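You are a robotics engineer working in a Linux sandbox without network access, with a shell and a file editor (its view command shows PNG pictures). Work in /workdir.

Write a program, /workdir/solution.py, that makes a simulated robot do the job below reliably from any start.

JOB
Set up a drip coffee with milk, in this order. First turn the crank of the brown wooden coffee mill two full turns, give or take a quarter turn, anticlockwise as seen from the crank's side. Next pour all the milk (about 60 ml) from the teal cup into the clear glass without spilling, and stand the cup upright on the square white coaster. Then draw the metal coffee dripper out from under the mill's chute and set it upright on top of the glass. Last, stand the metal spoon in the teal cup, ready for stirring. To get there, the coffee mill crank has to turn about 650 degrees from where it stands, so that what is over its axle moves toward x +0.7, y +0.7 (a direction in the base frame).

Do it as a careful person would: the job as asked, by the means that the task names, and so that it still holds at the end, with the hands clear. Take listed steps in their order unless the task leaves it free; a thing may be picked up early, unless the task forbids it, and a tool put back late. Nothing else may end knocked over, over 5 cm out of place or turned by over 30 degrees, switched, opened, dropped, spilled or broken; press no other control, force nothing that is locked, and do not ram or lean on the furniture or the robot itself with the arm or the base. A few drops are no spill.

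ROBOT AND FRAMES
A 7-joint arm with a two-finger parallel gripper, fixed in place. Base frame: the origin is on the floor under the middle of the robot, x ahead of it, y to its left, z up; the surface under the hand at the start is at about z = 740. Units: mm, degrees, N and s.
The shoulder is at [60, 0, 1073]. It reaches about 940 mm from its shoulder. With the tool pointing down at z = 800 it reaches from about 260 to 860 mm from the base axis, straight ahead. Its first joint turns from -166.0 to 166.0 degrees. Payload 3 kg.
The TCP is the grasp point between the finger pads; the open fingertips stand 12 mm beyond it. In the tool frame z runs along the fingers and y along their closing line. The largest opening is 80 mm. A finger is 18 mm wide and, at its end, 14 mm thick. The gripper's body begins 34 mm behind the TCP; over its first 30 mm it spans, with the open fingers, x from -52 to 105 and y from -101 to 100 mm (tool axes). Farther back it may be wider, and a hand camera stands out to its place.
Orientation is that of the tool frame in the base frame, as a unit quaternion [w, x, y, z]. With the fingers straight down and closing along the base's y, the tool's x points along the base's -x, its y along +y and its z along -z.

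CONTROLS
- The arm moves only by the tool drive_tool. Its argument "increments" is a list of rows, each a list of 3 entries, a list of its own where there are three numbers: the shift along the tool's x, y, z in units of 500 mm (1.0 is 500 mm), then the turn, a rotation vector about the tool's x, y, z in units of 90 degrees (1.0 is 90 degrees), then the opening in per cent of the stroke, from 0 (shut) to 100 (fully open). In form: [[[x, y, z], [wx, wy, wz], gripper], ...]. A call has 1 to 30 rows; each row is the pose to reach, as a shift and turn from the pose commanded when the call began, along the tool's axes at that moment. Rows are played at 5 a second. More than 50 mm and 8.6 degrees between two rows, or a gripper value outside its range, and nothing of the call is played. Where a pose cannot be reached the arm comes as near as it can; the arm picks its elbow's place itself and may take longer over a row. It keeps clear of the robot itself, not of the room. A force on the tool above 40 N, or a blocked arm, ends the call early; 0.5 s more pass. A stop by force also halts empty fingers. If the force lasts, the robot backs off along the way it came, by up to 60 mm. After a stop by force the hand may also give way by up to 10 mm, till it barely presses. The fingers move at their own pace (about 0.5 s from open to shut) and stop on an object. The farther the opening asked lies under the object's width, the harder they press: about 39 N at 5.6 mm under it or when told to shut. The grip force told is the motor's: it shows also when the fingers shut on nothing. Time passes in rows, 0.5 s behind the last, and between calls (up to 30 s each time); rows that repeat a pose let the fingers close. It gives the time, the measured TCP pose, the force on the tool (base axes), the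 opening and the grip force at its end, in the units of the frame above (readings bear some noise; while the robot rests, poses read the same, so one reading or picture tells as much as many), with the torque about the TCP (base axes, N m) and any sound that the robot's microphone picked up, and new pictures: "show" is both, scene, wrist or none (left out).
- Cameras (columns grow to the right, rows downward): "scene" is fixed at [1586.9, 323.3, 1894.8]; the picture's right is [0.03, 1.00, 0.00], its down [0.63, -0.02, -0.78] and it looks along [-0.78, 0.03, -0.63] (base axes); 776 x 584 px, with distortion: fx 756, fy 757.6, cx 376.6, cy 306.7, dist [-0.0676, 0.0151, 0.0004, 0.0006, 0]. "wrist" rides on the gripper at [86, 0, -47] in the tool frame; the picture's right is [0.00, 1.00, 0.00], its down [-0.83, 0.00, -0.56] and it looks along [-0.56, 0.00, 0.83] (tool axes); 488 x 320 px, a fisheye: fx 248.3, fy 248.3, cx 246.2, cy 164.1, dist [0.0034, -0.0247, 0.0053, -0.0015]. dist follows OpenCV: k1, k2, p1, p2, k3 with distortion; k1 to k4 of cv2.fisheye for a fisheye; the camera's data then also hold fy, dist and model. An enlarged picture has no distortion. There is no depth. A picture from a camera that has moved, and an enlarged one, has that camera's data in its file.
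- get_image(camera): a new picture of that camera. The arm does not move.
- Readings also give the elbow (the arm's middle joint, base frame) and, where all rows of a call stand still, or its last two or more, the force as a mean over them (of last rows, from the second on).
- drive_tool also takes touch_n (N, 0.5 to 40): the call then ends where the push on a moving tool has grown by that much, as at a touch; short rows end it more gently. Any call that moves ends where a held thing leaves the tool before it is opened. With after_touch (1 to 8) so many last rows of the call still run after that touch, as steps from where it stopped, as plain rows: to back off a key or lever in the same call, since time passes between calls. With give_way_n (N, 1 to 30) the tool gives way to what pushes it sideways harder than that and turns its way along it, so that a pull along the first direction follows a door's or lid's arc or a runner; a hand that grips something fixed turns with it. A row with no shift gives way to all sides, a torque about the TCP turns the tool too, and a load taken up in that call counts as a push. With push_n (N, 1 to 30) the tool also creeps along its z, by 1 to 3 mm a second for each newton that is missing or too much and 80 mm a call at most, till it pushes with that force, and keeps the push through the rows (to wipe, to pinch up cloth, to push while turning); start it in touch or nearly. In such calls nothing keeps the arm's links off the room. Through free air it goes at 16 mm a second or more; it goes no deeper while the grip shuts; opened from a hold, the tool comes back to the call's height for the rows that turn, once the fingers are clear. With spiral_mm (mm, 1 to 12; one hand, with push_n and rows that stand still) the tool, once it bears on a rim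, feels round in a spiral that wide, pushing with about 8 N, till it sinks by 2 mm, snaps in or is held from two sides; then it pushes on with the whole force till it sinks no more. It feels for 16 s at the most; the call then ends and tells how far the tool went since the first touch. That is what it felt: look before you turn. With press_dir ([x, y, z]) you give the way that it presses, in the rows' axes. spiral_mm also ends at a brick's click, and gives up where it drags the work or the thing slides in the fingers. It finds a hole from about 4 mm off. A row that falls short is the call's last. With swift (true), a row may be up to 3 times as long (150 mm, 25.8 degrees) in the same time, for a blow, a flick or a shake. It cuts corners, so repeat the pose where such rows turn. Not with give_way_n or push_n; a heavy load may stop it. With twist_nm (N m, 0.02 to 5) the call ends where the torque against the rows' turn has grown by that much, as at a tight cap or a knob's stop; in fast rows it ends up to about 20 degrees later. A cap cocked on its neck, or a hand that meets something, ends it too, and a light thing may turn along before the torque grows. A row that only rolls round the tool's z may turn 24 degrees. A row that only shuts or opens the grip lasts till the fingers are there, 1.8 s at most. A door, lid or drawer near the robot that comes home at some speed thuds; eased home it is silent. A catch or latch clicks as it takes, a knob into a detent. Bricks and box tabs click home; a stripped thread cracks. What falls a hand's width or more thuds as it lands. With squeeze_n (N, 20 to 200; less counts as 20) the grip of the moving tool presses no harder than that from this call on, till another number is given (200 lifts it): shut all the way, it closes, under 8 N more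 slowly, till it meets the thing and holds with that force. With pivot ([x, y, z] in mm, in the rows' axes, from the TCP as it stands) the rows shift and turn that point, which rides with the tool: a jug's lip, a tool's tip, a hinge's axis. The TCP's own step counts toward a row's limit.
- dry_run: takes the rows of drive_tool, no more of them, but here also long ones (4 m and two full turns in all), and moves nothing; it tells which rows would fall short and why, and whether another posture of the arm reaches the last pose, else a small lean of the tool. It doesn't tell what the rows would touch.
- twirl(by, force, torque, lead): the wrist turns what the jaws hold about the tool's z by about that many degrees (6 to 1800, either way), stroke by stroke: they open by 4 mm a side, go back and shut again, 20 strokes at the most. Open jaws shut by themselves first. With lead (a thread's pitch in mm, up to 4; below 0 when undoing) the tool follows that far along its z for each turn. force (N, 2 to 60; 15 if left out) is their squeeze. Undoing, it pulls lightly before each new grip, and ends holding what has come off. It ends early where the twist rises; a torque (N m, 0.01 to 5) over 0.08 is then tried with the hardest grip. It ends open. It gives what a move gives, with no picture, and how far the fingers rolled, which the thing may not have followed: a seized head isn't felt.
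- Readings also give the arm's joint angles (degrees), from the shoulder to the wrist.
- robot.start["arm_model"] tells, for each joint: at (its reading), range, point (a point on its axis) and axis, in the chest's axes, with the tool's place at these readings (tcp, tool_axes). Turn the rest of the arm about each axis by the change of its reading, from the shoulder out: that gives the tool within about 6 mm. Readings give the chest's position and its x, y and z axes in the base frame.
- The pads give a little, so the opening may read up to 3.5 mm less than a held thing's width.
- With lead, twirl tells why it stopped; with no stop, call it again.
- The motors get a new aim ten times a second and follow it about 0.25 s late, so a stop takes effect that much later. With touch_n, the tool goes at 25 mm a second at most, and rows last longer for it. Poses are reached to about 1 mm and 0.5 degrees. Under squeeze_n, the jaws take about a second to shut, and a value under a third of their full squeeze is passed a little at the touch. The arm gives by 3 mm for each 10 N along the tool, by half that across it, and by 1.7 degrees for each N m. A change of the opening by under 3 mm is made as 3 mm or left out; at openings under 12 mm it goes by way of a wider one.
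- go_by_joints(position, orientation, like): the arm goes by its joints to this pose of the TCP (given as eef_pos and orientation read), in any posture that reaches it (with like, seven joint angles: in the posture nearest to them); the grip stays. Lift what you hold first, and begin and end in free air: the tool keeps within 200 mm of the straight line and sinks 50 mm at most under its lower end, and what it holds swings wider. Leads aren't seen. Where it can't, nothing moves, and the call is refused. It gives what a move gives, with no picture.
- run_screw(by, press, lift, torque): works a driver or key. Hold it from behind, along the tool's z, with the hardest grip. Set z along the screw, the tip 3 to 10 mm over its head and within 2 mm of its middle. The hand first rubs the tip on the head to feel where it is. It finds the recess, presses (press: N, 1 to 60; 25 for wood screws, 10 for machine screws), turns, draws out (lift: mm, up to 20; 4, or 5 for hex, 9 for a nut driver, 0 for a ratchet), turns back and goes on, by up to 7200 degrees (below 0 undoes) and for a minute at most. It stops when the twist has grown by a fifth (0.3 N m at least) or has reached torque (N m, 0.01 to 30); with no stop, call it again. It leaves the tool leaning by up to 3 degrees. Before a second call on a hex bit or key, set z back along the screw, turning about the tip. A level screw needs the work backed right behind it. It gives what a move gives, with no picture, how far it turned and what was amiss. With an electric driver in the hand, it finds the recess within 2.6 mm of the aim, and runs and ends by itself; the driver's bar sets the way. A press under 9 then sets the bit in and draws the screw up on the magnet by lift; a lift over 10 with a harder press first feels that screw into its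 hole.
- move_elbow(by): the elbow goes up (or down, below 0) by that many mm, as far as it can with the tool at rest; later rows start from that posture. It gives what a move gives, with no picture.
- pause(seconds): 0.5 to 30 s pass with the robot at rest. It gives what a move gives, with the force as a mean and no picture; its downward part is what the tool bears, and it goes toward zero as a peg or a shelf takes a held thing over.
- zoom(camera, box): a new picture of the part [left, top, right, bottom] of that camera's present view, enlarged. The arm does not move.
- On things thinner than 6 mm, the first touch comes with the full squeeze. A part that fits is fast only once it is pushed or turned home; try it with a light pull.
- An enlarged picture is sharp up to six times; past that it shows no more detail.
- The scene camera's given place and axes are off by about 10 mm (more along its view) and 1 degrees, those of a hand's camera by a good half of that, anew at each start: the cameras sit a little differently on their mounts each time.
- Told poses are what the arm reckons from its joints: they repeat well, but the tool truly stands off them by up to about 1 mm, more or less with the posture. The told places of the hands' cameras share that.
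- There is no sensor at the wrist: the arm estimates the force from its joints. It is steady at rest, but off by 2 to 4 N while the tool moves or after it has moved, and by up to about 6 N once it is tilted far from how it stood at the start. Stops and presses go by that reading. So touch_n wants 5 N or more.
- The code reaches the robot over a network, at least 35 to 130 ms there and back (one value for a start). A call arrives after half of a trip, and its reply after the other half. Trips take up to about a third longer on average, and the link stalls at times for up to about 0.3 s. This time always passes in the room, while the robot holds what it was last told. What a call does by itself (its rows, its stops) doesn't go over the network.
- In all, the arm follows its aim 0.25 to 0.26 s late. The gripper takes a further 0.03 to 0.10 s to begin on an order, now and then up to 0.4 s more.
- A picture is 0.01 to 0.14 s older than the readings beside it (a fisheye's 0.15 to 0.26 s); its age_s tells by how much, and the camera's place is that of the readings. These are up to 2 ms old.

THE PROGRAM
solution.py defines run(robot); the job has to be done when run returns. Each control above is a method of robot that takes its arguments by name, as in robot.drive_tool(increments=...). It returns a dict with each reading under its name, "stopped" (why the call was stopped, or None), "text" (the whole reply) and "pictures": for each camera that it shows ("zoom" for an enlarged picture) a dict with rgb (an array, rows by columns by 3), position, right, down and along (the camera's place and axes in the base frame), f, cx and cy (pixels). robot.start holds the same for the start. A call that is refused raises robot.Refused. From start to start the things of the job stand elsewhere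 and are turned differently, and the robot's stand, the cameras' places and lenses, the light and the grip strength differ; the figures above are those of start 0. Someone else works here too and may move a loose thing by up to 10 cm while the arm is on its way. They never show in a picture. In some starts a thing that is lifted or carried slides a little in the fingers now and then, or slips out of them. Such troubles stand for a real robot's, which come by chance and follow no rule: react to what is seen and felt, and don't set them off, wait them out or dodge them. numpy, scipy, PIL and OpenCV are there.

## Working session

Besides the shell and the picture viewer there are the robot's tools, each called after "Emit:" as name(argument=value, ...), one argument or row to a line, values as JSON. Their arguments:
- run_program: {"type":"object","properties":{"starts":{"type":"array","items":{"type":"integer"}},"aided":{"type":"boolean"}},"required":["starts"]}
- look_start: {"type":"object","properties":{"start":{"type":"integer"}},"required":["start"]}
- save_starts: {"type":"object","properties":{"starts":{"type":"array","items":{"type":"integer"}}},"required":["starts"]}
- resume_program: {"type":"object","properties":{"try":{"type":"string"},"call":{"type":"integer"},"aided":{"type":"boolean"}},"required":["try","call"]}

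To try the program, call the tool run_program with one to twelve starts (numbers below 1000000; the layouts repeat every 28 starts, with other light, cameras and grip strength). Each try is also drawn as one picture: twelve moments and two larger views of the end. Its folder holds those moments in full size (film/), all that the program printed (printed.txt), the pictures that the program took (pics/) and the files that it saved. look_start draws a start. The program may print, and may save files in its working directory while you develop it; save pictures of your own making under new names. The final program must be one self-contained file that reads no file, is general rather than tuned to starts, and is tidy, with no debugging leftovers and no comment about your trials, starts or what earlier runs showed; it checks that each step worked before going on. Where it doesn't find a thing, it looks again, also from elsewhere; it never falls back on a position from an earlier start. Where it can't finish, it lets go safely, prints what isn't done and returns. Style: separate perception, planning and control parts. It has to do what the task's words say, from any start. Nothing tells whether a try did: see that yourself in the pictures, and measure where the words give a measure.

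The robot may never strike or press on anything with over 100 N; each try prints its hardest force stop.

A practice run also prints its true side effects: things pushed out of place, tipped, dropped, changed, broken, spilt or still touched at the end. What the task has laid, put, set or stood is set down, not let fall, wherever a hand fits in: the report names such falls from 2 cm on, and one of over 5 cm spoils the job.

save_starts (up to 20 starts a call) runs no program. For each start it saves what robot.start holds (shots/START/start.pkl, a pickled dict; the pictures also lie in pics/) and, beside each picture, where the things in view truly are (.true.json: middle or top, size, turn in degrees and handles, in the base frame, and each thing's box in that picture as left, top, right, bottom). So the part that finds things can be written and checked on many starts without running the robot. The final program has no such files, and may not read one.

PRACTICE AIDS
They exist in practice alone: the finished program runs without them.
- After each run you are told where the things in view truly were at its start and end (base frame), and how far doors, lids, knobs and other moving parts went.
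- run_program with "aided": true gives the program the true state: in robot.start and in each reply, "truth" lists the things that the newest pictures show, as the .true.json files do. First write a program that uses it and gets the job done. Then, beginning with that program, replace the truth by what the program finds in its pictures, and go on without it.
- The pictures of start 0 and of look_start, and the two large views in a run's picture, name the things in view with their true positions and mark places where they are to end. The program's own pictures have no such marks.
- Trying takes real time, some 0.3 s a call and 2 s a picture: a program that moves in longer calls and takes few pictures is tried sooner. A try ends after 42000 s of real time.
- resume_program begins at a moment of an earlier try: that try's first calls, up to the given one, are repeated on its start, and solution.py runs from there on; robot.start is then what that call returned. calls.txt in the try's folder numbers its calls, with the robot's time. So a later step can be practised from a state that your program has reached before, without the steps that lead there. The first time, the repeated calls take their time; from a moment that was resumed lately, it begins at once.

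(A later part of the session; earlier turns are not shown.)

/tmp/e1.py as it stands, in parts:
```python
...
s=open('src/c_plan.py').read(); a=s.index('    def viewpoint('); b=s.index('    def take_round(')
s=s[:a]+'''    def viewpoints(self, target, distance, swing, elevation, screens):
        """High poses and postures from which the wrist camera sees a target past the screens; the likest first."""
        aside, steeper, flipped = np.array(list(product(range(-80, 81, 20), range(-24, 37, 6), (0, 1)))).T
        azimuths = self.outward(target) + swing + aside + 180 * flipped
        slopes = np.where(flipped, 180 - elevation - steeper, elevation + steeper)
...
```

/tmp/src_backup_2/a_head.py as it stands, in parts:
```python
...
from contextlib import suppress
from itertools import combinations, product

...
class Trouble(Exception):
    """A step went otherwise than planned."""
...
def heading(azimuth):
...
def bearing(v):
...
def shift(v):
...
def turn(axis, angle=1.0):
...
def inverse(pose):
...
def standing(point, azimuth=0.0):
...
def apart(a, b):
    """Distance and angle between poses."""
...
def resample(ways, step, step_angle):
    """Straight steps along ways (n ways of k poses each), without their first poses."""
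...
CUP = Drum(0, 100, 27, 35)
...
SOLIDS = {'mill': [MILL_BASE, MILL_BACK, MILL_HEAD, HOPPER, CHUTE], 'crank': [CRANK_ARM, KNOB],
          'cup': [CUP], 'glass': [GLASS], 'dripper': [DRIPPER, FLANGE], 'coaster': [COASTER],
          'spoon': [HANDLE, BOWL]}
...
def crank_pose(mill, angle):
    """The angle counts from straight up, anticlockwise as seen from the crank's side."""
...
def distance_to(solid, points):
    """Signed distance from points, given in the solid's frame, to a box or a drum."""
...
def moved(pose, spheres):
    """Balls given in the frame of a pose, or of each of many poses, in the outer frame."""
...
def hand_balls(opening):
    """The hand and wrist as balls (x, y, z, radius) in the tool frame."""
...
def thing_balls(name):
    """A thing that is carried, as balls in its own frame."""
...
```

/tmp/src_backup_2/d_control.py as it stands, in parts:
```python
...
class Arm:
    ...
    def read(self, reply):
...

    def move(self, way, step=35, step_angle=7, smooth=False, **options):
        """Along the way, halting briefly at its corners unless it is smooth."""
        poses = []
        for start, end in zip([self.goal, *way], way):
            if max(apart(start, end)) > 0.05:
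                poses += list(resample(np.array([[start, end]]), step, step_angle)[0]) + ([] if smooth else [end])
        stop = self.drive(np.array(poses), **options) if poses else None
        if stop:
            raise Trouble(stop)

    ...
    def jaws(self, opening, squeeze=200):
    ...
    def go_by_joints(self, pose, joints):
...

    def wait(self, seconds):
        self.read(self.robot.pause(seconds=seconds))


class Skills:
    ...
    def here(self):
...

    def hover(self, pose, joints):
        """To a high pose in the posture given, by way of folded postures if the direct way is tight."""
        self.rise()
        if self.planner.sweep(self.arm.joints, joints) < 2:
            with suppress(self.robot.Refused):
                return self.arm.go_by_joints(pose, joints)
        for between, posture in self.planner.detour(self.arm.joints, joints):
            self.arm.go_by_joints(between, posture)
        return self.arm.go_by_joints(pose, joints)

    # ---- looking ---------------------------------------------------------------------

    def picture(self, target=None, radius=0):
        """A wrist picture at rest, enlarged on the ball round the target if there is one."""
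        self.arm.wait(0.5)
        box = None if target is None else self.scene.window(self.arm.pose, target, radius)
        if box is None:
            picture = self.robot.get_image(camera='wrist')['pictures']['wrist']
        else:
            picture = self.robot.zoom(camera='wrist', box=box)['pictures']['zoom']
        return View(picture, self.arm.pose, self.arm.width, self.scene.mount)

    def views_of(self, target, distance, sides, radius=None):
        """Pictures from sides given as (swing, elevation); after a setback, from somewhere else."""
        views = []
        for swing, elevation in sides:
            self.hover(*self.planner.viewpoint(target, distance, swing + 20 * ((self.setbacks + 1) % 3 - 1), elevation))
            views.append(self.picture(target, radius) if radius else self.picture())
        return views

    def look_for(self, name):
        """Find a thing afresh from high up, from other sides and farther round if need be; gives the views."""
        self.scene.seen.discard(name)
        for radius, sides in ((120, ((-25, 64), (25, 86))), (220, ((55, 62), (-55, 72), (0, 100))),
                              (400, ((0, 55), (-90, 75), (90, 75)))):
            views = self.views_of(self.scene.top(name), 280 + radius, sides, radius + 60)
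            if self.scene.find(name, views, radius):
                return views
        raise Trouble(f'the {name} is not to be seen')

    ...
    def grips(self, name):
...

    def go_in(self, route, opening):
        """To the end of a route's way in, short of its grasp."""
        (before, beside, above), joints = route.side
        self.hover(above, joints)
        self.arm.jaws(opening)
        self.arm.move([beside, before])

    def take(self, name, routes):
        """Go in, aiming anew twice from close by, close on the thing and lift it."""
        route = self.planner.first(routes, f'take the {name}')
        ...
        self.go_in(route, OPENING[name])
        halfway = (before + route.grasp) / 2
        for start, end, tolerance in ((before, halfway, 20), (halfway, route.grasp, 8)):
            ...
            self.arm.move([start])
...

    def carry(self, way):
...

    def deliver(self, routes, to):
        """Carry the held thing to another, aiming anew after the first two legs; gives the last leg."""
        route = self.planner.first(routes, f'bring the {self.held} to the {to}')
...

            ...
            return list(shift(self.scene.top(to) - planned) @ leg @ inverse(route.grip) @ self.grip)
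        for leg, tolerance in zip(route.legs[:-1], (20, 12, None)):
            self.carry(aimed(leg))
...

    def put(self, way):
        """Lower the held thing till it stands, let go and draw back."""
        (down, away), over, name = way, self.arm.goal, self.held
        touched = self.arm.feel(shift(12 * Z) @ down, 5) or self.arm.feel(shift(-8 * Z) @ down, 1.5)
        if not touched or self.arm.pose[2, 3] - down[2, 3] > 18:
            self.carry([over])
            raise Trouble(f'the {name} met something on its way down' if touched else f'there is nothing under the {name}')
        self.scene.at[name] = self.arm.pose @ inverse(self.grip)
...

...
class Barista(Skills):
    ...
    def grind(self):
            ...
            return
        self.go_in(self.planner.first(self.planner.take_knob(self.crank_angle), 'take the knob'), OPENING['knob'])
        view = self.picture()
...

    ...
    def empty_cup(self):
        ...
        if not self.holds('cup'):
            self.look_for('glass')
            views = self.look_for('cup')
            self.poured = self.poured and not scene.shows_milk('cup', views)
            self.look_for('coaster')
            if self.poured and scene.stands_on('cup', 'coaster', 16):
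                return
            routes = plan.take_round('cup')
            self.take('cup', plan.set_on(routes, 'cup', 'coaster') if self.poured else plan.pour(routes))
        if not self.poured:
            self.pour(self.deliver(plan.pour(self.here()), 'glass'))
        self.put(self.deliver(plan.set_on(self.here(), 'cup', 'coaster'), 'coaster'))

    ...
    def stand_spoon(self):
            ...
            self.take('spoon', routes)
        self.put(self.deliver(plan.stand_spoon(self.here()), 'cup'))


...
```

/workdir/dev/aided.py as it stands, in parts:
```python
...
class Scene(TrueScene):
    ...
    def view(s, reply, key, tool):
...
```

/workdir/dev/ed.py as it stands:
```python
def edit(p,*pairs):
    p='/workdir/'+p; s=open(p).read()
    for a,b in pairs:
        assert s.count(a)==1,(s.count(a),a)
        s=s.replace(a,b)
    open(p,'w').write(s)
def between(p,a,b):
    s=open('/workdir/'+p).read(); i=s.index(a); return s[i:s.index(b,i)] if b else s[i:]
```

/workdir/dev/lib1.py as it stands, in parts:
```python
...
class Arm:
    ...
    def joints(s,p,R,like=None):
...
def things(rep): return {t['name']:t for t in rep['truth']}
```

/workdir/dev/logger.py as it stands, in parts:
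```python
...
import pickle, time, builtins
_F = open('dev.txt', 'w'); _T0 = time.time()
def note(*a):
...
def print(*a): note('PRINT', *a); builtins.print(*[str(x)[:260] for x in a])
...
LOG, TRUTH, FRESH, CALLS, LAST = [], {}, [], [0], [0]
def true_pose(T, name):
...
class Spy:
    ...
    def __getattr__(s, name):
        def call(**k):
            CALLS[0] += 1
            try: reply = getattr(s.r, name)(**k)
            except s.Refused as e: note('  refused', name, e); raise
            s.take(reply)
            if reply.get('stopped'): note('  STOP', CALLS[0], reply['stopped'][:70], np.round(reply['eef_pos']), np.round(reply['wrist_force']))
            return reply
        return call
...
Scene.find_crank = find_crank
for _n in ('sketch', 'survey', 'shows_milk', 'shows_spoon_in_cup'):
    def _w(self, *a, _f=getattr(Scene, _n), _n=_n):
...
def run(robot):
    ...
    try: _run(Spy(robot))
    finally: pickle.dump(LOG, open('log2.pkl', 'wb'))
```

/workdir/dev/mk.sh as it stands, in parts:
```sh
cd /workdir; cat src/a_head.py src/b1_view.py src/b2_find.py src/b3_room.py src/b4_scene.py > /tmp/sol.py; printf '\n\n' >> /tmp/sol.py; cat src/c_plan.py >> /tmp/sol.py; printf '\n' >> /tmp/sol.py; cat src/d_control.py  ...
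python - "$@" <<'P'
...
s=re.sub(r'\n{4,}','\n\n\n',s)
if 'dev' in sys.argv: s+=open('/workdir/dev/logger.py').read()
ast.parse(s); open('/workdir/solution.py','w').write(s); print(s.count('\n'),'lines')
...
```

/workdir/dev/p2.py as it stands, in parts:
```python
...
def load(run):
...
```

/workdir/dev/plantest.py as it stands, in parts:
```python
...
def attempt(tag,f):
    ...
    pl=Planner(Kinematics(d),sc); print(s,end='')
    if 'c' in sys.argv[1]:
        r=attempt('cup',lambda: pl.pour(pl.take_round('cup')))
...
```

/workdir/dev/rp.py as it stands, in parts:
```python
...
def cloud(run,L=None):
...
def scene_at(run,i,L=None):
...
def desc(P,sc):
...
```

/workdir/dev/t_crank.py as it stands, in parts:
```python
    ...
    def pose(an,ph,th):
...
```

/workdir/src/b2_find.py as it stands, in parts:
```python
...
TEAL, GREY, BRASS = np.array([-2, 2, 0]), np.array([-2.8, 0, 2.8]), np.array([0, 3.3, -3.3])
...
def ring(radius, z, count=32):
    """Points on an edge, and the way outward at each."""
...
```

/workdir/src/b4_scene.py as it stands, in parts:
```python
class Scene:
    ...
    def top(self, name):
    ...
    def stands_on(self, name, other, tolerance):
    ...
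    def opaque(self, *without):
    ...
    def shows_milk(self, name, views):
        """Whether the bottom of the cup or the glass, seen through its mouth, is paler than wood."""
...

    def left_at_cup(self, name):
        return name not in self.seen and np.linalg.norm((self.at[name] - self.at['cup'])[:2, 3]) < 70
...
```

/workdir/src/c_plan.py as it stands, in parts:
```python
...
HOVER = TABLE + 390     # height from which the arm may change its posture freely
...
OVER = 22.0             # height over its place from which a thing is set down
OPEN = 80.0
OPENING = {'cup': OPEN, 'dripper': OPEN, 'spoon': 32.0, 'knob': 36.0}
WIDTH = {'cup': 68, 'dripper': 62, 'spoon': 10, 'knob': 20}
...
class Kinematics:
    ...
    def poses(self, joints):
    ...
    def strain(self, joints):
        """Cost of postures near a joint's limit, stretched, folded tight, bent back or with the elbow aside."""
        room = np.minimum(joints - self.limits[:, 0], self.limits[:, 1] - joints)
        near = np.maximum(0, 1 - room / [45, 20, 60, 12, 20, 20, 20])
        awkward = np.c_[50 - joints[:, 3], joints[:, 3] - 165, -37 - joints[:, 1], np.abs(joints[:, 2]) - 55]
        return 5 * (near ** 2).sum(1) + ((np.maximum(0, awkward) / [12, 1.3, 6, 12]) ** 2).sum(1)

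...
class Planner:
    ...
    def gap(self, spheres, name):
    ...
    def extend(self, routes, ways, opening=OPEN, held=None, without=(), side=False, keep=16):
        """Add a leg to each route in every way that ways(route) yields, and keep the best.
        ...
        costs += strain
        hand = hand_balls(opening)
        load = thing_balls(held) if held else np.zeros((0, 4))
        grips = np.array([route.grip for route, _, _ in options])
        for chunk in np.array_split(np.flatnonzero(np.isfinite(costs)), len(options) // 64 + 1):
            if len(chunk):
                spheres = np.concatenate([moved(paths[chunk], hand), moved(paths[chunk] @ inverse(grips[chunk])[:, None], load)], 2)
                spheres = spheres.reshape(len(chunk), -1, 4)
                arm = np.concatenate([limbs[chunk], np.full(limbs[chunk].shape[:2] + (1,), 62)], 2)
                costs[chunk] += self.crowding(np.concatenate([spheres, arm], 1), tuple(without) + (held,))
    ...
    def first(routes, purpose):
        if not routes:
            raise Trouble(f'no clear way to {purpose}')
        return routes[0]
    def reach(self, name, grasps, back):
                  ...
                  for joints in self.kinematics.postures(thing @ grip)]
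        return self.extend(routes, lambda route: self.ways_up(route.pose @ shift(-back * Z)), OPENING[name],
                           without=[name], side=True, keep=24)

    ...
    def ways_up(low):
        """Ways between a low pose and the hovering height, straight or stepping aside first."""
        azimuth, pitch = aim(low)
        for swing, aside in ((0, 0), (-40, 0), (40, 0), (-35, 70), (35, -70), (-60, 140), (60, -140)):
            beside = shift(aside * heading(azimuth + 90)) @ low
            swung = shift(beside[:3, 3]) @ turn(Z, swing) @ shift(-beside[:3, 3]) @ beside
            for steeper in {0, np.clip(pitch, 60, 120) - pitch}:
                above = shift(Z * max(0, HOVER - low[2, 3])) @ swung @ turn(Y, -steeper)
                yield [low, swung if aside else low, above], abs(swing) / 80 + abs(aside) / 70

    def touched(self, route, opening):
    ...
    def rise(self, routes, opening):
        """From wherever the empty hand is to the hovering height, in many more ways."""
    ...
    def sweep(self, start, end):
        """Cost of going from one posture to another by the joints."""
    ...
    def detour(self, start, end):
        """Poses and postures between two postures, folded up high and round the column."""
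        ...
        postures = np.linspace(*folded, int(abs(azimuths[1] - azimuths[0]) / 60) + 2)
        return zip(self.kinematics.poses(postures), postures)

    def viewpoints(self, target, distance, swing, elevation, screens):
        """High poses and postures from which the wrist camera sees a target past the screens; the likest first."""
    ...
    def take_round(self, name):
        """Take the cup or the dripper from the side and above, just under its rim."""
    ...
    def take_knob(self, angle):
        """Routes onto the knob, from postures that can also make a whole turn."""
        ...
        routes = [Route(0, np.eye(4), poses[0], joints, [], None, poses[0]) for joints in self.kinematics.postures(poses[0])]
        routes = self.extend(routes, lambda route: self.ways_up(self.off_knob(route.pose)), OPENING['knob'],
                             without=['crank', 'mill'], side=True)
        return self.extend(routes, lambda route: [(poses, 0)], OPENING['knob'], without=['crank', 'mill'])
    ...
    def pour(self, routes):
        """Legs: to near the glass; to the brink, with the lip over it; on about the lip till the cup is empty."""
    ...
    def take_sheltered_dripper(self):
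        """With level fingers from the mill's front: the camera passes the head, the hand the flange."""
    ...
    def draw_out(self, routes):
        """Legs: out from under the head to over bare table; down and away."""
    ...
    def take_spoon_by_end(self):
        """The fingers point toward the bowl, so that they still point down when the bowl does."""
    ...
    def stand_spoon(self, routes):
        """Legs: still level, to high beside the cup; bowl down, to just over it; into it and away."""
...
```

View /workdir/pics/a.png

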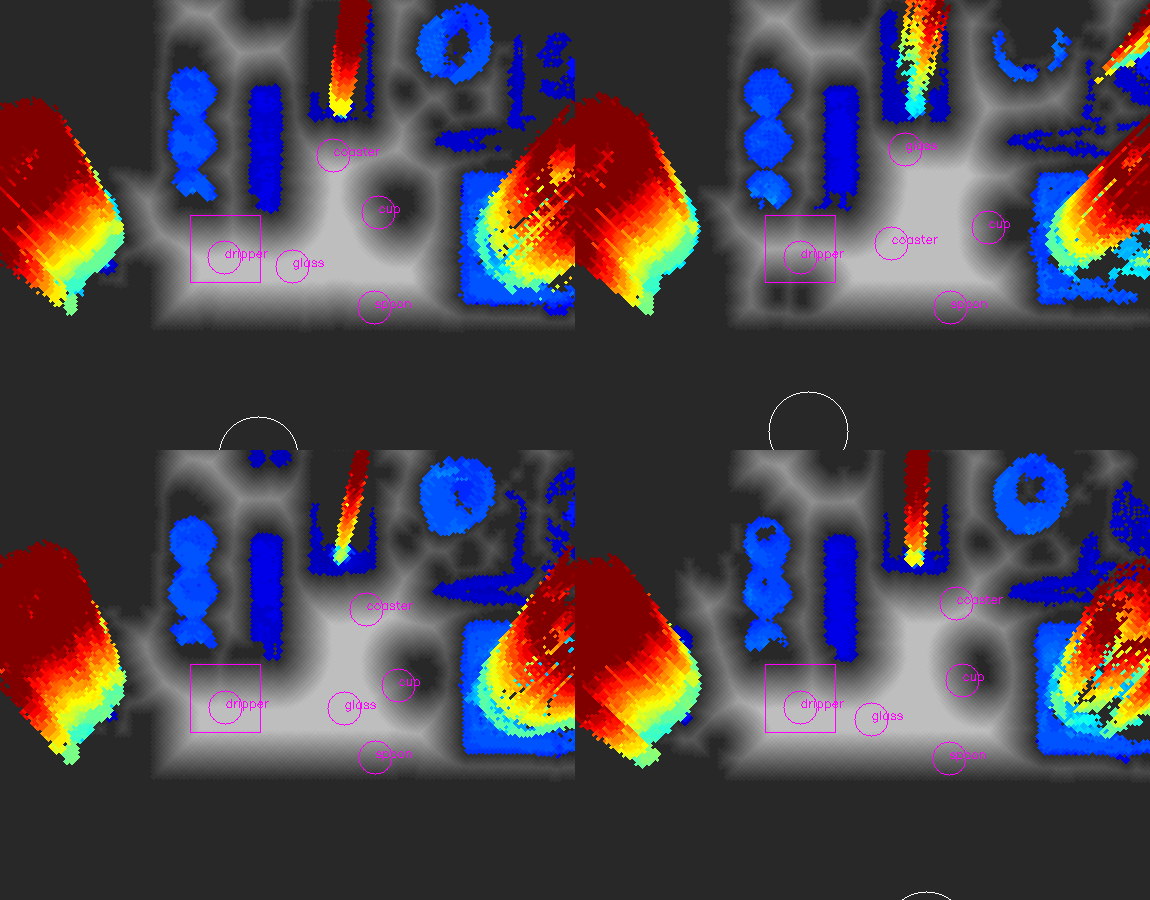

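```bash
cd /workdir; cat > /tmp/e2.py <<'E'
exec(open('/workdir/dev/ed.py').read())
edit('src/a_head.py',("from itertools import combinations, product","from itertools import combinations, islice, product, zip_longest"))
edit('src/b4_scene.py',
('''    def left_at_cup(self, name):''','''    def shows_cup(self, view):
        """Whether a view from beside the rim has teal where the cup should be."""
        colours = view.colours(carry(self.at['cup'], ring(22, CUP.top - 10)[0])[None], 1)[0]
        return (colours @ TEAL > 0.3).sum() > (colours @ TEAL <= 0.3).sum()

    def left_at_cup(self, name):'''))
edit('src/c_plan.py',
('''        if not routes:
            raise Trouble(f'no clear way to {purpose}')''','''        if not routes or routes[0].cost > TOO_COSTLY:
            raise Trouble(f'no clear way to {purpose}')'''),
("OPEN = 80.0\n","TOO_COSTLY = 60.0       # a route that costs more comes too near things or the arm's limits\nOPEN = 80.0\n"))
edit('src/d_control.py',
("def move(self, way, step=35, step_angle=7,","def move(self, way, step=20, step_angle=7,"),
('''    def wait(self, seconds):''','''    def raise_elbow(self):
        with suppress(self.robot.Refused):
            self.read(self.robot.move_elbow(by=200))

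    def wait(self, seconds):'''),
(between('src/d_control.py','    def hover(','    # ---- looking'),'''    def hover(self, pose, joints):
        """To a high pose in the posture given, by way of folded postures if need be; tells whether it got there."""
        self.rise()
        direct = [[]] if self.planner.sweep(self.arm.joints, joints) < 2 else []
        for stations in direct + [self.planner.detour(self.arm.joints, joints)]:
            with suppress(self.robot.Refused):
                for station in (*stations, (pose, joints)):
                    self.arm.go_by_joints(*station)
                return True
        return False

'''),
(between('src/d_control.py','    def views_of(','    def look_for('),'''    def views_of(self, target, distance, sides, radius=None, screens=()):
        """Pictures from sides given as (swing, elevation); after a setback, from somewhere else."""
        views, aside = [], 20 * ((self.setbacks + 1) % 3 - 1)
        for swing, elevation in sides:
            stations = self.planner.viewpoints(target, distance, swing + aside, elevation, screens)
            if not any(self.hover(*station) for station in islice(stations, 6)):
                raise Trouble('there is no place to look from')
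            views.append(self.picture(target, radius) if radius else self.picture())
        return views

'''),
("views = self.views_of(self.scene.top(name), 280 + radius, sides, radius + 60)","views = self.views_of(self.scene.top(name), 280 + radius, sides, radius + 60, self.scene.opaque(name))"),
(between('src/d_control.py','    def go_in(','        halfway = '),'''    def go_in(self, name, routes):
        """Along the way in of the best route that the arm can begin, to short of its grasp; gives that route."""
        for i in range(5):
            route = self.planner.first(routes[i:], f'take the {name}')
            (before, beside, above), joints = route.side
            if self.hover(above, joints):
                self.arm.jaws(OPENING[name])
                self.arm.move([beside, before])
                return route
        raise Trouble(f'the arm finds no way to the {name}')

    def take(self, name, routes):
        """Go in, aiming anew twice from close by, close on the thing and lift it."""
        route = self.go_in(name, routes)
        planned, before = self.scene.at[name], route.side[0][0]
'''),
('''    def deliver(self, routes, to):
        """Carry the held thing to another, aiming anew after the first two legs; gives the last leg."""''',
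'''    def deliver(self, routes, to, tolerances=(20, 12)):
        """Carry the held thing to another, aiming anew after each leg that has a tolerance; gives the last leg."""'''),
("zip(route.legs[:-1], (20, 12, None))","zip_longest(route.legs[:-1], tolerances)"),
('''    def put(self, way):
        """Lower the held thing till it stands, let go and draw back."""''','''    def put(self, way, looks_right=lambda: True):
        """Lower the held thing till it stands, let go and draw back."""'''),
('''        if not touched or self.arm.pose[2, 3] - down[2, 3] > 18:
            self.carry([over])
            raise Trouble(f'the {name} met something on its way down' if touched else f'there is nothing under the {name}')''',
'''        if not touched or self.arm.pose[2, 3] - down[2, 3] > 18 or not looks_right():
            self.carry([over])
            raise Trouble(f'the {name} did not come down where it should')'''),
('''        self.arm.wait(0.5)
        if self.held and not self.grips(self.held):''','''        self.arm.raise_elbow()
        self.arm.wait(0.5)
        if self.held and not self.grips(self.held):'''),
("self.go_in(self.planner.first(self.planner.take_knob(self.crank_angle), 'take the knob'), OPENING['knob'])","self.go_in('knob', self.planner.take_knob(self.crank_angle))"),
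('''            self.look_for('glass')
            views = self.look_for('cup')
            self.poured = self.poured and not scene.shows_milk('cup', views)
            self.look_for('coaster')
            if self.poured and scene.stands_on('cup', 'coaster', 16):
                return
''','''            self.look_for('coaster')
            views = self.look_for('cup')
            self.poured = self.poured and not scene.shows_milk('cup', views)
            if not self.poured:
                self.look_for('glass')
            elif scene.stands_on('cup', 'coaster', 16):
                return
'''),
("        self.put(self.deliver(plan.stand_spoon(self.here()), 'cup'))","        self.put(self.deliver(plan.stand_spoon(self.here()), 'cup', [20]), lambda: scene.shows_cup(self.picture()))"))
edit('src/c_plan.py',("return zip(self.kinematics.poses(postures), postures)","return list(zip(self.kinematics.poses(postures), postures))"))
edit('dev/logger.py',
('''            try: reply = getattr(s.r, name)(**k)
            except s.Refused as e: note('  refused', name, e); raise
''','''            try: reply = getattr(s.r, name)(**k)
            except s.Refused as e: note('NOTE refused', name, e, np.round(k.get('like', 0)), 'from', B.arm.joints.round()); CALLS[0] -= 1; raise
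            builtins.print(CALLS[0], name, '%.0f' % (time.time() - _T0), reply.get('t'), np.round(reply['eef_pos']), np.round(reply['joint angles']), np.round(reply['wrist_force']), reply['width'], reply.get('stopped') or '', file=_C, flush=True)
            if name == 'drive_tool' and (reply['joint angles'][3] > 170.5 or abs(reply['joint angles'][2]) > 75): note('NOTE posture', CALLS[0], np.round(reply['joint angles']))
'''),
("_F = open('dev.txt', 'w');","import resource\n_C = open('moves.txt', 'w'); _F = open('dev.txt', 'w');"),
("'shows_milk', 'shows_spoon_in_cup'","'shows_milk', 'shows_spoon_in_cup', 'shows_cup'"),
("    finally: pickle.dump(LOG,","    finally: note('rss', resource.getrusage(0).ru_maxrss // 1024, 'cpu %.0f' % time.process_time()); pickle.dump(LOG,"))
E
python /tmp/e2.py; sh dev/mk.sh dev; cat > dev/t27.py <<'E'
exec(open('/workdir/dev/rp.py').read())
import resource
def show(tag,f):
    t=time.time(); rs=f()
    if not rs: print('  ',tag,'FAIL'); return None
    r=rs[0]; print('  ',tag,'%.1f (%.0fs)'%(r.cost,time.time()-t),[desc(p,sc) for p in r.side[0][1:]] if r.side else '',r.side[1].round() if r.side else '',desc(r.pose,sc),r.joints.round()); return r
for run in sys.argv[1:]:
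    L=load(run); n=cloud(run,L)[0]; sc,pl=scene_at(run,n,L); print(run)
    show('knob',lambda: pl.take_knob(70)); sc.at['crank']=crank_pose(sc.at['mill'],33)
    show('pour',lambda: pl.pour(pl.take_round('cup'))); sc.at['cup']=sc.at['coaster']@shift(4*Z)
    r=show('draw',lambda: pl.draw_out(pl.take_sheltered_dripper()))
    sc.at['dripper']=sc.at['glass']@shift(95*Z)
    show('spoon',lambda: pl.stand_spoon(pl.take_spoon_by_end()))
print(resource.getrusage(0).ru_maxrss//1024)
E
python dev/t27.py 016_start1 016_start4 > /tmp/o1 & python dev/t27.py 016_start22 016_start7 015_start9; wait; cat /tmp/o1
```

```text
1731 lines
016_start22
   knob 14.3 (0s) ['(-111,-16,192|az-90 p58)', '(-111,-16,390|az-90 p58)'] [ 82.  -8.   2. 132. -78.  65.  14.] (-111,46,161|az-90 p58) [ 81.  22.  -6. 121. -74.  49.  12.]
   pour 4.9 (3s) ['(299,45,144|az-103 p52)', '(299,45,390|az-103 p52)'] [ 31.   7.   5. 105. -40.  77. -71.] (226,-7,147|az-114 p157) [ -18.   27.   32.  127.   62.   63. -145.]
   draw 12.9 (11s) ['(-10,-72,71|az-10 p5)', '(-10,-72,390|az-10 p5)'] [  70.  -33.   -2.  160. -129.   45.  -39.] (120,-125,74|az-30 p5) [  69.   28.   -1.  161. -126.   90.    8.]
   spoon FAIL
016_start7
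   knob 12.6 (0s) ['(-111,-16,192|az-90 p58)', '(-111,-16,390|az-90 p58)'] [ 99.   5.   3. 116. -69.  81.  15.] (-111,46,161|az-90 p58) [ 93.  30.  -1. 108. -62.  62.  11.]
   pour 9.7 (3s) ['(276,-1,133|az-47 p40)', '(276,-1,390|az-47 p40)'] [ 50. -29.   1. 149. -61.  44. -86.] (142,-24,149|az-148 p148) [  36.    4.   12.  155.  121.   51. -122.]
   draw 13.5 (15s) ['(0,-73,71|az0 p5)', '(0,-73,390|az0 p5)'] [  91.  -29.    0.  158. -117.   54.  -44.] (30,-178,74|az0 p5) [ 100.   29.   13.  160. -113.   94.    5.]
   spoon 7.4 (1s) ['(237,-113,83|az-89 p76)', '(237,-113,390|az-89 p76)'] [ 46. -38.   8. 145. -10.  74. -81.] (330,173,170|az-139 p153) [ -15.   35.   50.  119.   86.   28. -141.]
015_start9
   knob 11.7 (0s) ['(-111,-16,192|az-90 p58)', '(-111,-16,390|az-90 p58)'] [ 94.   9.   3. 111. -71.  78.  13.] (-111,46,161|az-89 p58) [ 90.  35.  -1. 101. -62.  61.   7.]
   pour 6.9 (2s) ['(286,14,153|az-45 p66)', '(286,14,390|az-45 p66)'] [  38.  -14.    7.  131.  -21.   48. -122.] (220,166,144|az-94 p174) [ -14.   75.   60.   92.   30.   59. -157.]
   draw 10.5 (4s) ['(0,-73,71|az0 p5)', '(0,-73,390|az0 p5)'] [  86.  -22.   -1.  151. -123.   50.  -40.] (159,-80,74|az-20 p5) [  82.   30.   -3.  153. -125.   85.    3.]
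   spoon 2.8 (1s) ['(200,-114,72|az-88 p52)', '(200,-114,390|az-88 p52)'] [ 60. -21.   8. 134. -33.  83. -60.] (377,217,197|az-83 p129) [  18.   58.   16.   53.   22.   87. -117.]
525
016_start1
   knob 10.4 (0s) ['(-111,-16,192|az-90 p58)', '(-111,-16,390|az-90 p58)'] [ -1. -26.   2. 149. -74.  70.  14.] (-111,46,161|az-90 p58) [-13.   9.   1. 140. -78.  51.  21.]
   pour 12.5 (3s) ['(332,35,144|az34 p52)', '(332,35,390|az34 p52)'] [-80. -12.  -6. 129.  42.  59.  84.] (136,-19,147|az-172 p160) [ -75.    1.    4.  167.  132.   66. -135.]
   draw 18.8 (14s) ['(-29,-65,71|az-30 p5)', '(-29,-65,390|az-70 p59)'] [-10. -34.  -4. 144. -32.  79. -69.] (-89,-170,74|az-30 p5) [  5.  32.  21. 155. -81.  95.   7.]
   spoon 10.3 (2s) ['(251,-112,84|az-89 p88)', '(251,-112,390|az-129 p88)'] [-45. -42. -25. 145. -19.  77. -64.] (244,175,160|az-118 p165) [ -60.   38.  -23.  107.   86.   92. -144.]
016_start4
   knob 42.4 (0s) ['(-111,-16,192|az-90 p58)', '(-111,-16,390|az-130 p60)'] [ -2. -17.   5. 139. -52. 101.  28.] (-111,46,161|az-90 p58) [-21.   0.   7. 152. -84.  49.  25.]
   pour 6.4 (3s) ['(327,54,144|az-101 p52)', '(327,54,390|az-101 p59)'] [-18. -19. -50. 125. -48.  69. -82.] (197,204,147|az-116 p157) [ -88.   32.   10.  114.   74.   69. -162.]
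   draw 56.9 (13s) ['(-29,-65,71|az-30 p5)', '(-29,-65,390|az-70 p5)'] [ -2. -29.   8. 158. -63. 107. -46.] (-135,-157,74|az-50 p5) [  8.  33.  20. 149. -60.  94.   5.]
   spoon 15.5 (1s) ['(250,-44,84|az-124 p88)', '(250,-44,390|az-124 p88)'] [-88. -30.   6. 139.   1.  70. -93.] (214,24,160|az-68 p165) [ -83.   37.   -3.  103.   30.  111. -163.]
496
```

```bash
cd /workdir; cat > dev/t28.py <<'E'
exec(open('/workdir/dev/rp.py').read())
L=load('016_start1'); sc,pl=scene_at('016_start1',41,L)
W=np.array(eval(open('/tmp/way.txt').read()))
G=true_pose(L[41]['truth'],'mill'); print(G[:3,3],bearing(G[:3,0]),sc.at['mill'][:3,3],bearing(sc.at['mill'][:3,0]))
for P in resample(np.array([W[::-1][:2]]),8,7)[0][22:34]:
    B=moved(P,hand_balls(80)); l=carry(inverse(G),B[:,:3]); d=np.array([distance_to(s,l)-B[:,3] for s in SOLIDS['mill']]); k=np.unravel_index(d.argmin(),d.shape)
    print(P[:3,3].round(),d.min().round(1),k,l[k[1]].round(),pl.gap(B,'mill').round(1))
E
python dev/t28.py; python - <<'E'
import cv2
im=cv2.imread('/workdir/runs/018_start1/pics/262_scene.png')[60:340,130:520]; cv2.imwrite('/workdir/pics/a.png',cv2.resize(im,None,fx=3,fy=3,interpolation=cv2.INTER_CUBIC))
E
```

```text
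[ 402.12 -243.22  740.  ] -136.0 [ 403.37 -242.85  740.  ] -136.25000157089752
[ 360. -182.  947.] 18.3 (np.int64(3), np.int64(4)) [-46. -45. 211.] 17.9
[ 360. -182.  939.] 22.6 (np.int64(3), np.int64(4)) [-47. -46. 203.] 22.2
[ 360. -182.  931.] 18.0 (np.int64(2), np.int64(0)) [-50. -50. 186.] 18.2
[ 360. -182.  923.] 10.6 (np.int64(2), np.int64(0)) [-50. -51. 179.] 10.9
[ 360. -182.  915.] 4.2 (np.int64(2), np.int64(0)) [-51. -51. 171.] 4.8
[ 360. -182.  907.] 2.6 (np.int64(2), np.int64(0)) [-51. -52. 163.] 3.2
[ 360. -182.  899.] 0.2 (np.int64(2), np.int64(4)) [-49. -49. 164.] 0.5
[ 360. -182.  891.] 0.9 (np.int64(2), np.int64(4)) [-50. -50. 156.] 1.4
[ 360. -182.  883.] 1.6 (np.int64(2), np.int64(4)) [-50. -51. 148.] 2.3
[ 360. -182.  875.] 2.3 (np.int64(2), np.int64(4)) [-51. -51. 140.] 3.1
[ 360. -182.  867.] 3.1 (np.int64(2), np.int64(4)) [-51. -52. 132.] 3.9
[ 360. -182.  859.] 4.0 (np.int64(2), np.int64(4)) [-51. -53. 124.] 4.6
```

View /workdir/pics/a.png

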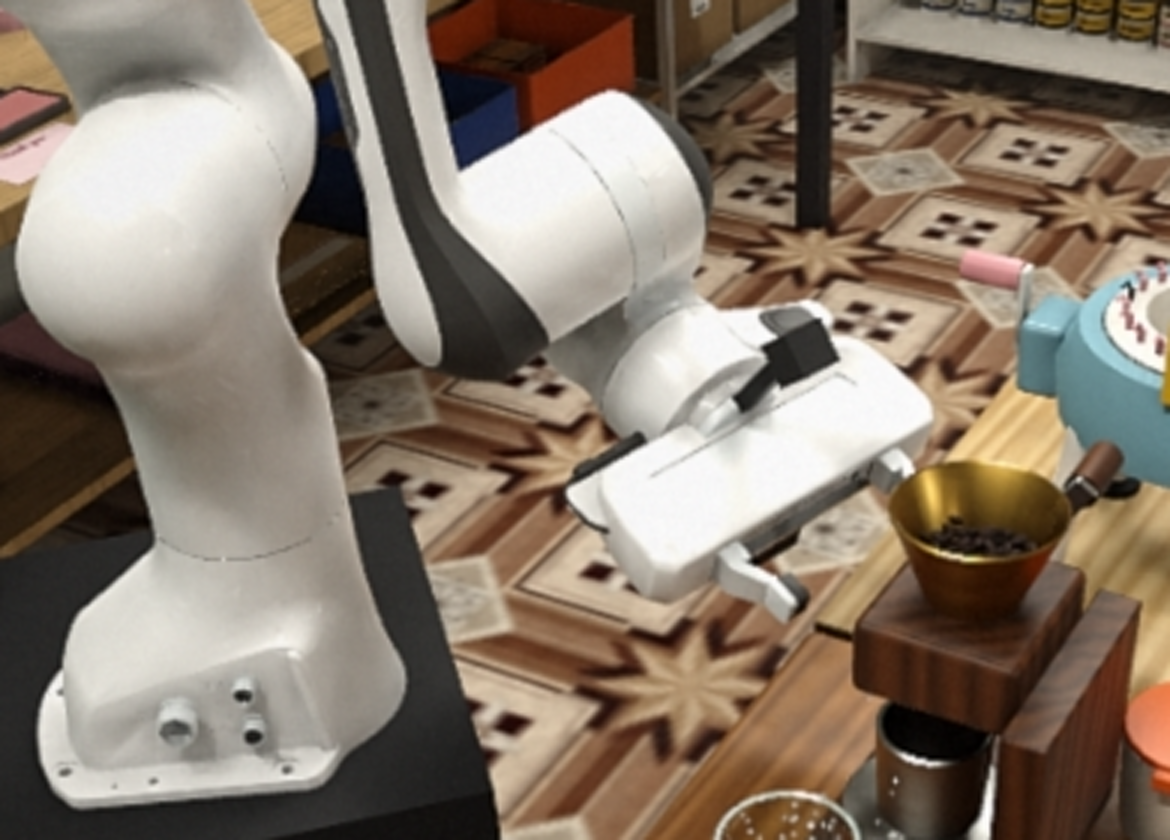

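```bash
cd /workdir; cat > /tmp/e3.py <<'E'
exec(open('/workdir/dev/ed.py').read())
edit('src/c_plan.py',
('''stretched, folded tight, bent back or with the elbow aside."""''','''stretched, bent back or with the elbow aside."""'''),
("np.c_[50 - joints[:, 3], joints[:, 3] - 165, -37","np.c_[50 - joints[:, 3], -37"),("[12, 1.3, 6, 12]","[12, 6, 12]"),
('''        hand = hand_balls(opening)
        load = thing_balls(held) if held else np.zeros((0, 4))
        grips = np.array([route.grip for route, _, _ in options])
''','''        load = thing_balls(held) if held else np.zeros((0, 4))
        grips, starts = (np.array(column)[:, None] for column in zip(*((route.grip, route.pose) for route, _, _ in options)))
        # Only near a leg's ends may the hand come close to things.
        berths = np.minimum(10, 0.12 * np.minimum(apart(paths, starts)[0], apart(paths, paths[:, -1:])[0]))
'''),
('''                spheres = np.concatenate([moved(paths[chunk], hand), moved(paths[chunk] @ inverse(grips[chunk])[:, None], load)], 2)
                spheres = spheres.reshape(len(chunk), -1, 4)
''','''                hand = moved(paths[chunk], hand_balls(opening))
                hand[..., 3] += berths[chunk, :, None]
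                spheres = np.concatenate([hand, moved(paths[chunk] @ inverse(grips[chunk]), load)], 2).reshape(len(chunk), -1, 4)
'''),
('''        return self.extend(routes, lambda route: self.ways_up(route.pose @ shift(-back * Z)), OPENING[name],
                           without=[name], side=True, keep=24)''','''        return self.extend(routes, lambda route: self.ways_up(route.pose @ shift(-back * Z)), OPENING[name],
                           without=[name], side=True, keep=24)'''),
('''        for swing, aside in ((0, 0), (-40, 0), (40, 0), (-35, 70), (35, -70), (-60, 140), (60, -140)):
            beside = shift(aside * heading(azimuth + 90)) @ low
            swung = shift(beside[:3, 3]) @ turn(Z, swing) @ shift(-beside[:3, 3]) @ beside
            for steeper in {0, np.clip(pitch, 60, 120) - pitch}:
                above = shift(Z * max(0, HOVER - low[2, 3])) @ swung @ turn(Y, -steeper)
                yield [low, swung if aside else low, above], abs(swing) / 80 + abs(aside) / 70
''','''        asides = [(0, 0, 0), (0, 0, 20), (40, 0, 0), (20, -35, 20), (35, -70, 0), (35, -70, 30), (60, -140, 0)]
        for swing, aside, back in {(side * swing, side * aside, back) for swing, aside, back in asides for side in (-1, 1)}:
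            beside = low[:3, 3] + aside * heading(azimuth + 90) - back * heading(azimuth)
            swung = standing(beside, swing) @ shift(-low[:3, 3]) @ low
            for steeper in {0, np.clip(pitch, 60, 120) - pitch}:
                above = shift(Z * max(0, HOVER - low[2, 3])) @ swung @ turn(Y, -steeper)
                yield [low, swung if aside or back else low, above], abs(swing) / 80 + np.hypot(aside, back) / 70
'''))
E
python /tmp/e3.py; python dev/t27.py 016_start1 016_start4 > /tmp/o1 & python dev/t27.py 016_start22 016_start7 015_start9; wait; cat /tmp/o1
```

```text
016_start22
   knob 19.1 (0s) ['(-111,-16,192|az-90 p58)', '(-111,-16,390|az-90 p58)'] [ 82.  -8.   2. 132. -78.  65.  14.] (-111,46,161|az-90 p58) [ 81.  22.  -6. 121. -74.  49.  12.]
   pour 5.0 (4s) ['(299,45,144|az-103 p52)', '(299,45,390|az-103 p52)'] [ 31.   7.   5. 105. -40.  77. -71.] (226,-7,147|az-114 p157) [ -18.   27.   32.  127.   62.   63. -145.]
   draw 13.3 (14s) ['(-48,-86,71|az-30 p4)', '(-48,-86,390|az-30 p4)'] [ 74. -24.  11. 154. -96.  69. -48.] (120,-125,74|az-30 p5) [  69.   28.   -1.  161. -126.   90.    8.]
   spoon FAIL
016_start7
   knob 17.7 (0s) ['(-111,-16,192|az-90 p58)', '(-111,-16,390|az-90 p58)'] [ 99.   5.   3. 116. -69.  81.  15.] (-111,46,161|az-90 p58) [ 93.  30.  -1. 108. -62.  62.  11.]
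   pour 9.7 (3s) ['(276,-1,133|az-47 p40)', '(276,-1,390|az-47 p40)'] [ 50. -29.   1. 149. -61.  44. -86.] (142,-24,149|az-148 p148) [  36.    4.   12.  155.  121.   51. -122.]
   draw 14.5 (16s) ['(-13,-92,71|az-10 p5)', '(-13,-92,390|az-10 p5)'] [  98.  -25.    3.  155. -101.   68.  -48.] (-40,-177,74|az-10 p5) [106.  32.  13. 146. -98.  91.  -4.]
   spoon 11.5 (1s) ['(237,-113,83|az-89 p76)', '(237,-113,390|az-89 p76)'] [ 46. -38.   8. 145. -10.  74. -81.] (332,174,170|az-134 p153) [  -0.   29.   31.  118.   86.   40. -138.]
015_start9
   knob 16.3 (0s) ['(-111,-16,192|az-90 p58)', '(-111,-16,390|az-90 p58)'] [ 94.   9.   3. 111. -71.  78.  13.] (-111,46,161|az-89 p58) [ 90.  35.  -1. 101. -62.  61.   7.]
   pour 7.0 (3s) ['(263,15,144|az-65 p52)', '(263,15,390|az-65 p52)'] [ 48. -11.   5. 128. -42.  59. -84.] (221,164,147|az-94 p160) [ -22.   79.   69.  104.    9.   38. -142.]
   draw 11.8 (4s) ['(0,-93,71|az0 p5)', '(0,-93,390|az0 p5)'] [  86.  -25.    1.  154. -121.   51.  -42.] (159,-80,74|az-20 p5) [  82.   30.   -3.  153. -125.   85.    3.]
   spoon 2.8 (1s) ['(200,-114,72|az-88 p52)', '(200,-114,390|az-88 p52)'] [ 60. -21.   8. 134. -33.  83. -60.] (377,217,197|az-83 p129) [  18.   58.   16.   53.   22.   87. -117.]
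526
016_start1
   knob 14.3 (0s) ['(-111,-16,192|az-90 p58)', '(-111,-16,390|az-90 p58)'] [ -1. -26.   2. 149. -74.  70.  14.] (-111,46,161|az-90 p58) [-13.   9.   1. 140. -78.  51.  21.]
   pour 9.5 (3s) ['(332,35,144|az34 p52)', '(332,35,390|az34 p52)'] [-80. -12.  -6. 129.  42.  59.  84.] (136,-19,147|az-172 p160) [ -75.    1.    4.  167.  132.   66. -135.]
   draw 18.2 (16s) ['(-59,-77,71|az-40 p5)', '(-59,-77,390|az-40 p5)'] [ -4. -34.  14. 162. -78.  84. -51.] (-80,-175,74|az-20 p5) [  5.  31.  22. 161. -89.  96.  10.]
   spoon 9.1 (2s) ['(236,-112,83|az-89 p76)', '(236,-112,390|az-89 p76)'] [ -70.  -44.    1.  151.  -13.   68. -109.] (242,176,170|az-118 p153) [-101.   33.   28.  111.   59.   61. -133.]
016_start4
   knob 17.4 (0s) ['(-131,-16,192|az-90 p58)', '(-131,-16,390|az-90 p58)'] [  2. -38.   3. 159. -72.  73.  12.] (-111,46,161|az-90 p58) [-21.   0.   7. 152. -84.  49.  25.]
   pour 7.0 (3s) ['(327,54,144|az-101 p52)', '(327,54,390|az-101 p59)'] [-18. -19. -50. 125. -48.  69. -82.] (197,204,147|az-116 p157) [ -88.   32.   10.  114.   74.   69. -162.]
   draw 33.6 (11s) ['(-72,-70,69|az-50 p5)', '(-72,-70,390|az-50 p5)'] [  2. -38.  12. 165. -70.  96. -52.] (-138,-161,72|az-50 p5) [  9.  33.  20. 148. -60.  95.   5.]
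   spoon 9.0 (1s) ['(250,-114,84|az-89 p88)', '(250,-114,390|az-89 p88)'] [ -94.  -41.    5.  147.    2.   72. -136.] (214,24,160|az-68 p165) [ -83.   37.   -3.  103.   30.  111. -163.]
494
```

```bash
cd /workdir; cat > /tmp/e4.py <<'E'
exec(open('/workdir/dev/ed.py').read())
edit('src/c_plan.py',('''OPENING['knob'],
                             without=['crank', 'mill'], side=True)''','''OPENING['knob'],
                             without=['crank'], side=True)'''))
edit('dev/plantest.py',("    if 'c' in sys.argv[1]:","    if 'k' in sys.argv[1]:\n        for a in (70,130,200,280,340):\n            sc.at['crank']=crank_pose(sc.at['mill'],a); attempt('k%d'%a,lambda: pl.take_knob(a))\n        sc.at['crank']=crank_pose(sc.at['mill'],33)\n    if 'c' in sys.argv[1]:"))
E
python /tmp/e4.py; (python dev/plantest.py kcds $(seq 0 2 27) > /tmp/o1 2>&1 & python dev/plantest.py kcds $(seq 1 2 27) > /tmp/o2 2>&1; wait); sort -n /tmp/o1 /tmp/o2 | sed 's/(0s)//g'
```

```text
0 k70 15.7 k130 16.9 k200 13.7 k280 17.0 k340 17.0 cup 5.3(3s) coast 2.4 aside 2.2(1s) draw 12.2(18s) drip 4.4(3s) spoon 35.1(1s) park 52.4(6s) spoon2 2.4(1s)
1 k70 16.9 k130 17.7 k200 14.4 k280 17.4 k340 18.3 cup 9.4(5s) coast 2.5 aside 2.0(1s) draw 19.3(18s) drip 5.5(2s) spoon 8.8(2s)
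2 k70 16.0 k130 17.3 k200 14.0 k280 17.4 k340 17.4 cup 5.2(3s) coast 2.6 aside 2.5(1s) draw 10.8(5s) drip 3.1(3s) spoon 2.3(2s)
3 k70 18.0 k130 18.9 k200 15.6 k280 18.1 k340 19.0 cup 4.6(4s) coast 3.3 aside 2.4(1s) draw 13.0(5s) drip 3.3(4s) spoon 2.0(2s)
4 k70 21.4 k130 22.0 k200 21.0 k280 25.6  k340 FAIL  cup 12.2(3s) coast 4.4 aside 3.5(1s) draw 37.3(16s) drip 10.3(2s) spoon 8.7(2s)
5 k70 16.7 k130 17.6 k200 14.4 k280 17.5 k340 17.9 cup 5.4(4s) coast 2.5 aside 2.3(1s) draw 14.8(6s) drip 5.4(3s)  spoon FAIL  park 21.7(6s) spoon2 3.3(2s)
6 k70 15.7 k130 16.9 k200 13.6 k280 17.0 k340 17.0 cup 4.9(4s) coast 2.5 aside 2.5(1s) draw 11.5(5s) drip 3.9(3s) spoon 7.4(2s)
7 k70 15.4 k130 16.6 k200 13.3 k280 16.7 k340 16.7 cup 15.6(3s) coast 3.5 aside 2.6(1s) draw 15.3(21s) drip 5.1(3s) spoon 6.7(2s)
8 k70 16.7 k130 17.6 k200 14.3 k280 17.5 k340 17.9 cup 4.9(3s) coast 2.5 aside 2.4(1s) draw 13.1(5s) drip 3.1(3s) spoon 2.3(2s)
9 k70 15.5 k130 16.7 k200 13.4 k280 16.8 k340 16.8 cup 5.5(3s) coast 2.8 aside 2.6(1s) draw 11.7(5s) drip 3.2(3s) spoon 1.6(2s)
10 k70 16.1 k130 17.0 k200 13.7 k280 17.0 k340 17.1 cup 8.6(4s) coast 2.5 aside 2.0(1s) draw 15.5(11s) drip 4.7(2s) spoon 17.5(2s) park 21.5(14s) spoon2 2.9(2s)
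11 k70 15.9 k130 17.2 k200 13.9 k280 17.2 k340 17.3 cup 4.6(3s) coast 2.8 aside 3.0(1s) draw 12.6(5s) drip 3.2(3s) spoon 1.7(2s)
12 k70 16.2 k130 17.1 k200 13.8 k280 17.1 k340 17.2 cup 7.1(3s) coast 2.5 aside 2.0(1s) draw 13.9(11s) drip 3.7(3s) spoon 60.3(2s) park 24.9(12s) spoon2 3.6(2s)
13 k70 16.7 k130 17.6 k200 14.3 k280 17.5 k340 17.9 cup 5.3(3s) coast 2.5 aside 2.2(1s) draw 12.9(4s) drip 3.1(3s) spoon 1.8(2s)
14 k70 16.2 k130 17.1 k200 13.8 k280 17.1 k340 17.2 cup 4.9(4s) coast 2.7 aside 2.9(1s) draw 14.0(19s) drip 3.3(3s) spoon 1.8(2s)
15 k70 16.0 k130 17.3 k200 14.0 k280 17.4 k340 17.4 cup 5.8(4s) coast 2.7 aside 3.3(1s) draw 13.3(9s) drip 3.3(3s)  spoon FAIL  park 24.4(5s) spoon2 1.9(1s)
16 k70 18.4 k130 19.3 k200 15.9 k280 18.8 k340 19.5 cup 5.9(3s) coast 2.6 aside 2.1(1s) draw 12.0(6s) drip 3.3(4s)  spoon FAIL  park 23.7(7s) spoon2 3.4(2s)
17 k70 15.5 k130 16.7 k200 13.5 k280 16.9 k340 16.8 cup 4.8(4s) coast 3.3 aside 2.6(1s) draw 10.3(6s) drip 3.2(3s) spoon 5.2(2s)
18 k70 17.6 k130 18.4 k200 15.2 k280 17.7 k340 18.6 cup 5.5(3s) coast 2.5 aside 2.0(1s) draw 15.4(14s) drip 3.9(3s) spoon 30.5(2s) park 20.7(6s) spoon2 4.1(2s)
19 k70 16.1 k130 17.0 k200 13.7 k280 17.0 k340 17.1 cup 6.6(3s) coast 2.6 aside 2.0(1s) draw 15.5(20s) drip 3.6(3s) spoon 10.6(2s)
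20 k70 16.7 k130 17.6 k200 14.3 k280 17.5 k340 17.9 cup 7.0(3s) coast 23.1 aside 2.7(1s) draw 14.5(5s) drip 3.3(3s) spoon 3.6(2s)
21 k70 16.4 k130 17.7 k200 14.5 k280 17.6 k340 18.1 cup 4.9(3s) coast 2.7 aside 3.1 draw 11.5(6s) drip 3.1(3s) spoon 1.7(2s)
22 k70 16.7 k130 17.6 k200 14.3 k280 17.5 k340 17.8 cup 5.0(4s) coast 2.7 aside 2.2(1s) draw 13.4(14s) drip 4.2(3s)  spoon FAIL  park 61.9(8s) spoon2 7.2(1s)
23 k70 15.9 k130 17.2 k200 13.9 k280 17.2 k340 17.3 cup 5.8(3s) coast 3.0 aside 2.0(1s) draw 12.3(6s) drip 3.1(3s) spoon 2.0(2s)
24 k70 16.4 k130 17.7 k200 14.5 k280 17.6 k340 18.1 cup 8.1(3s) coast 12.6 aside 2.7 draw 12.8(5s) drip 3.3(3s) spoon 4.4(2s)
25 k70 16.4 k130 17.7 k200 14.5 k280 17.6 k340 18.1 cup 4.7(4s) coast 2.4 aside 2.3(1s) draw 11.0(6s) drip 3.6(3s) spoon 5.6(2s)
26 k70 15.7 k130 16.9 k200 13.6 k280 17.0 k340 17.0 cup 4.9(4s) coast 2.5 aside 3.5 draw 12.1(5s) drip 4.2(3s)  spoon FAIL  park 33.1(6s) spoon2 12.2(2s)
27 k70 16.4 k130 17.3 k200 14.0 k280 17.2 k340 17.4 cup 5.6(3s) coast 2.6 aside 2.1(1s) draw 17.4(15s) drip 6.1(2s)  spoon FAIL  park 27.4(9s) spoon2 2.8(1s)
```

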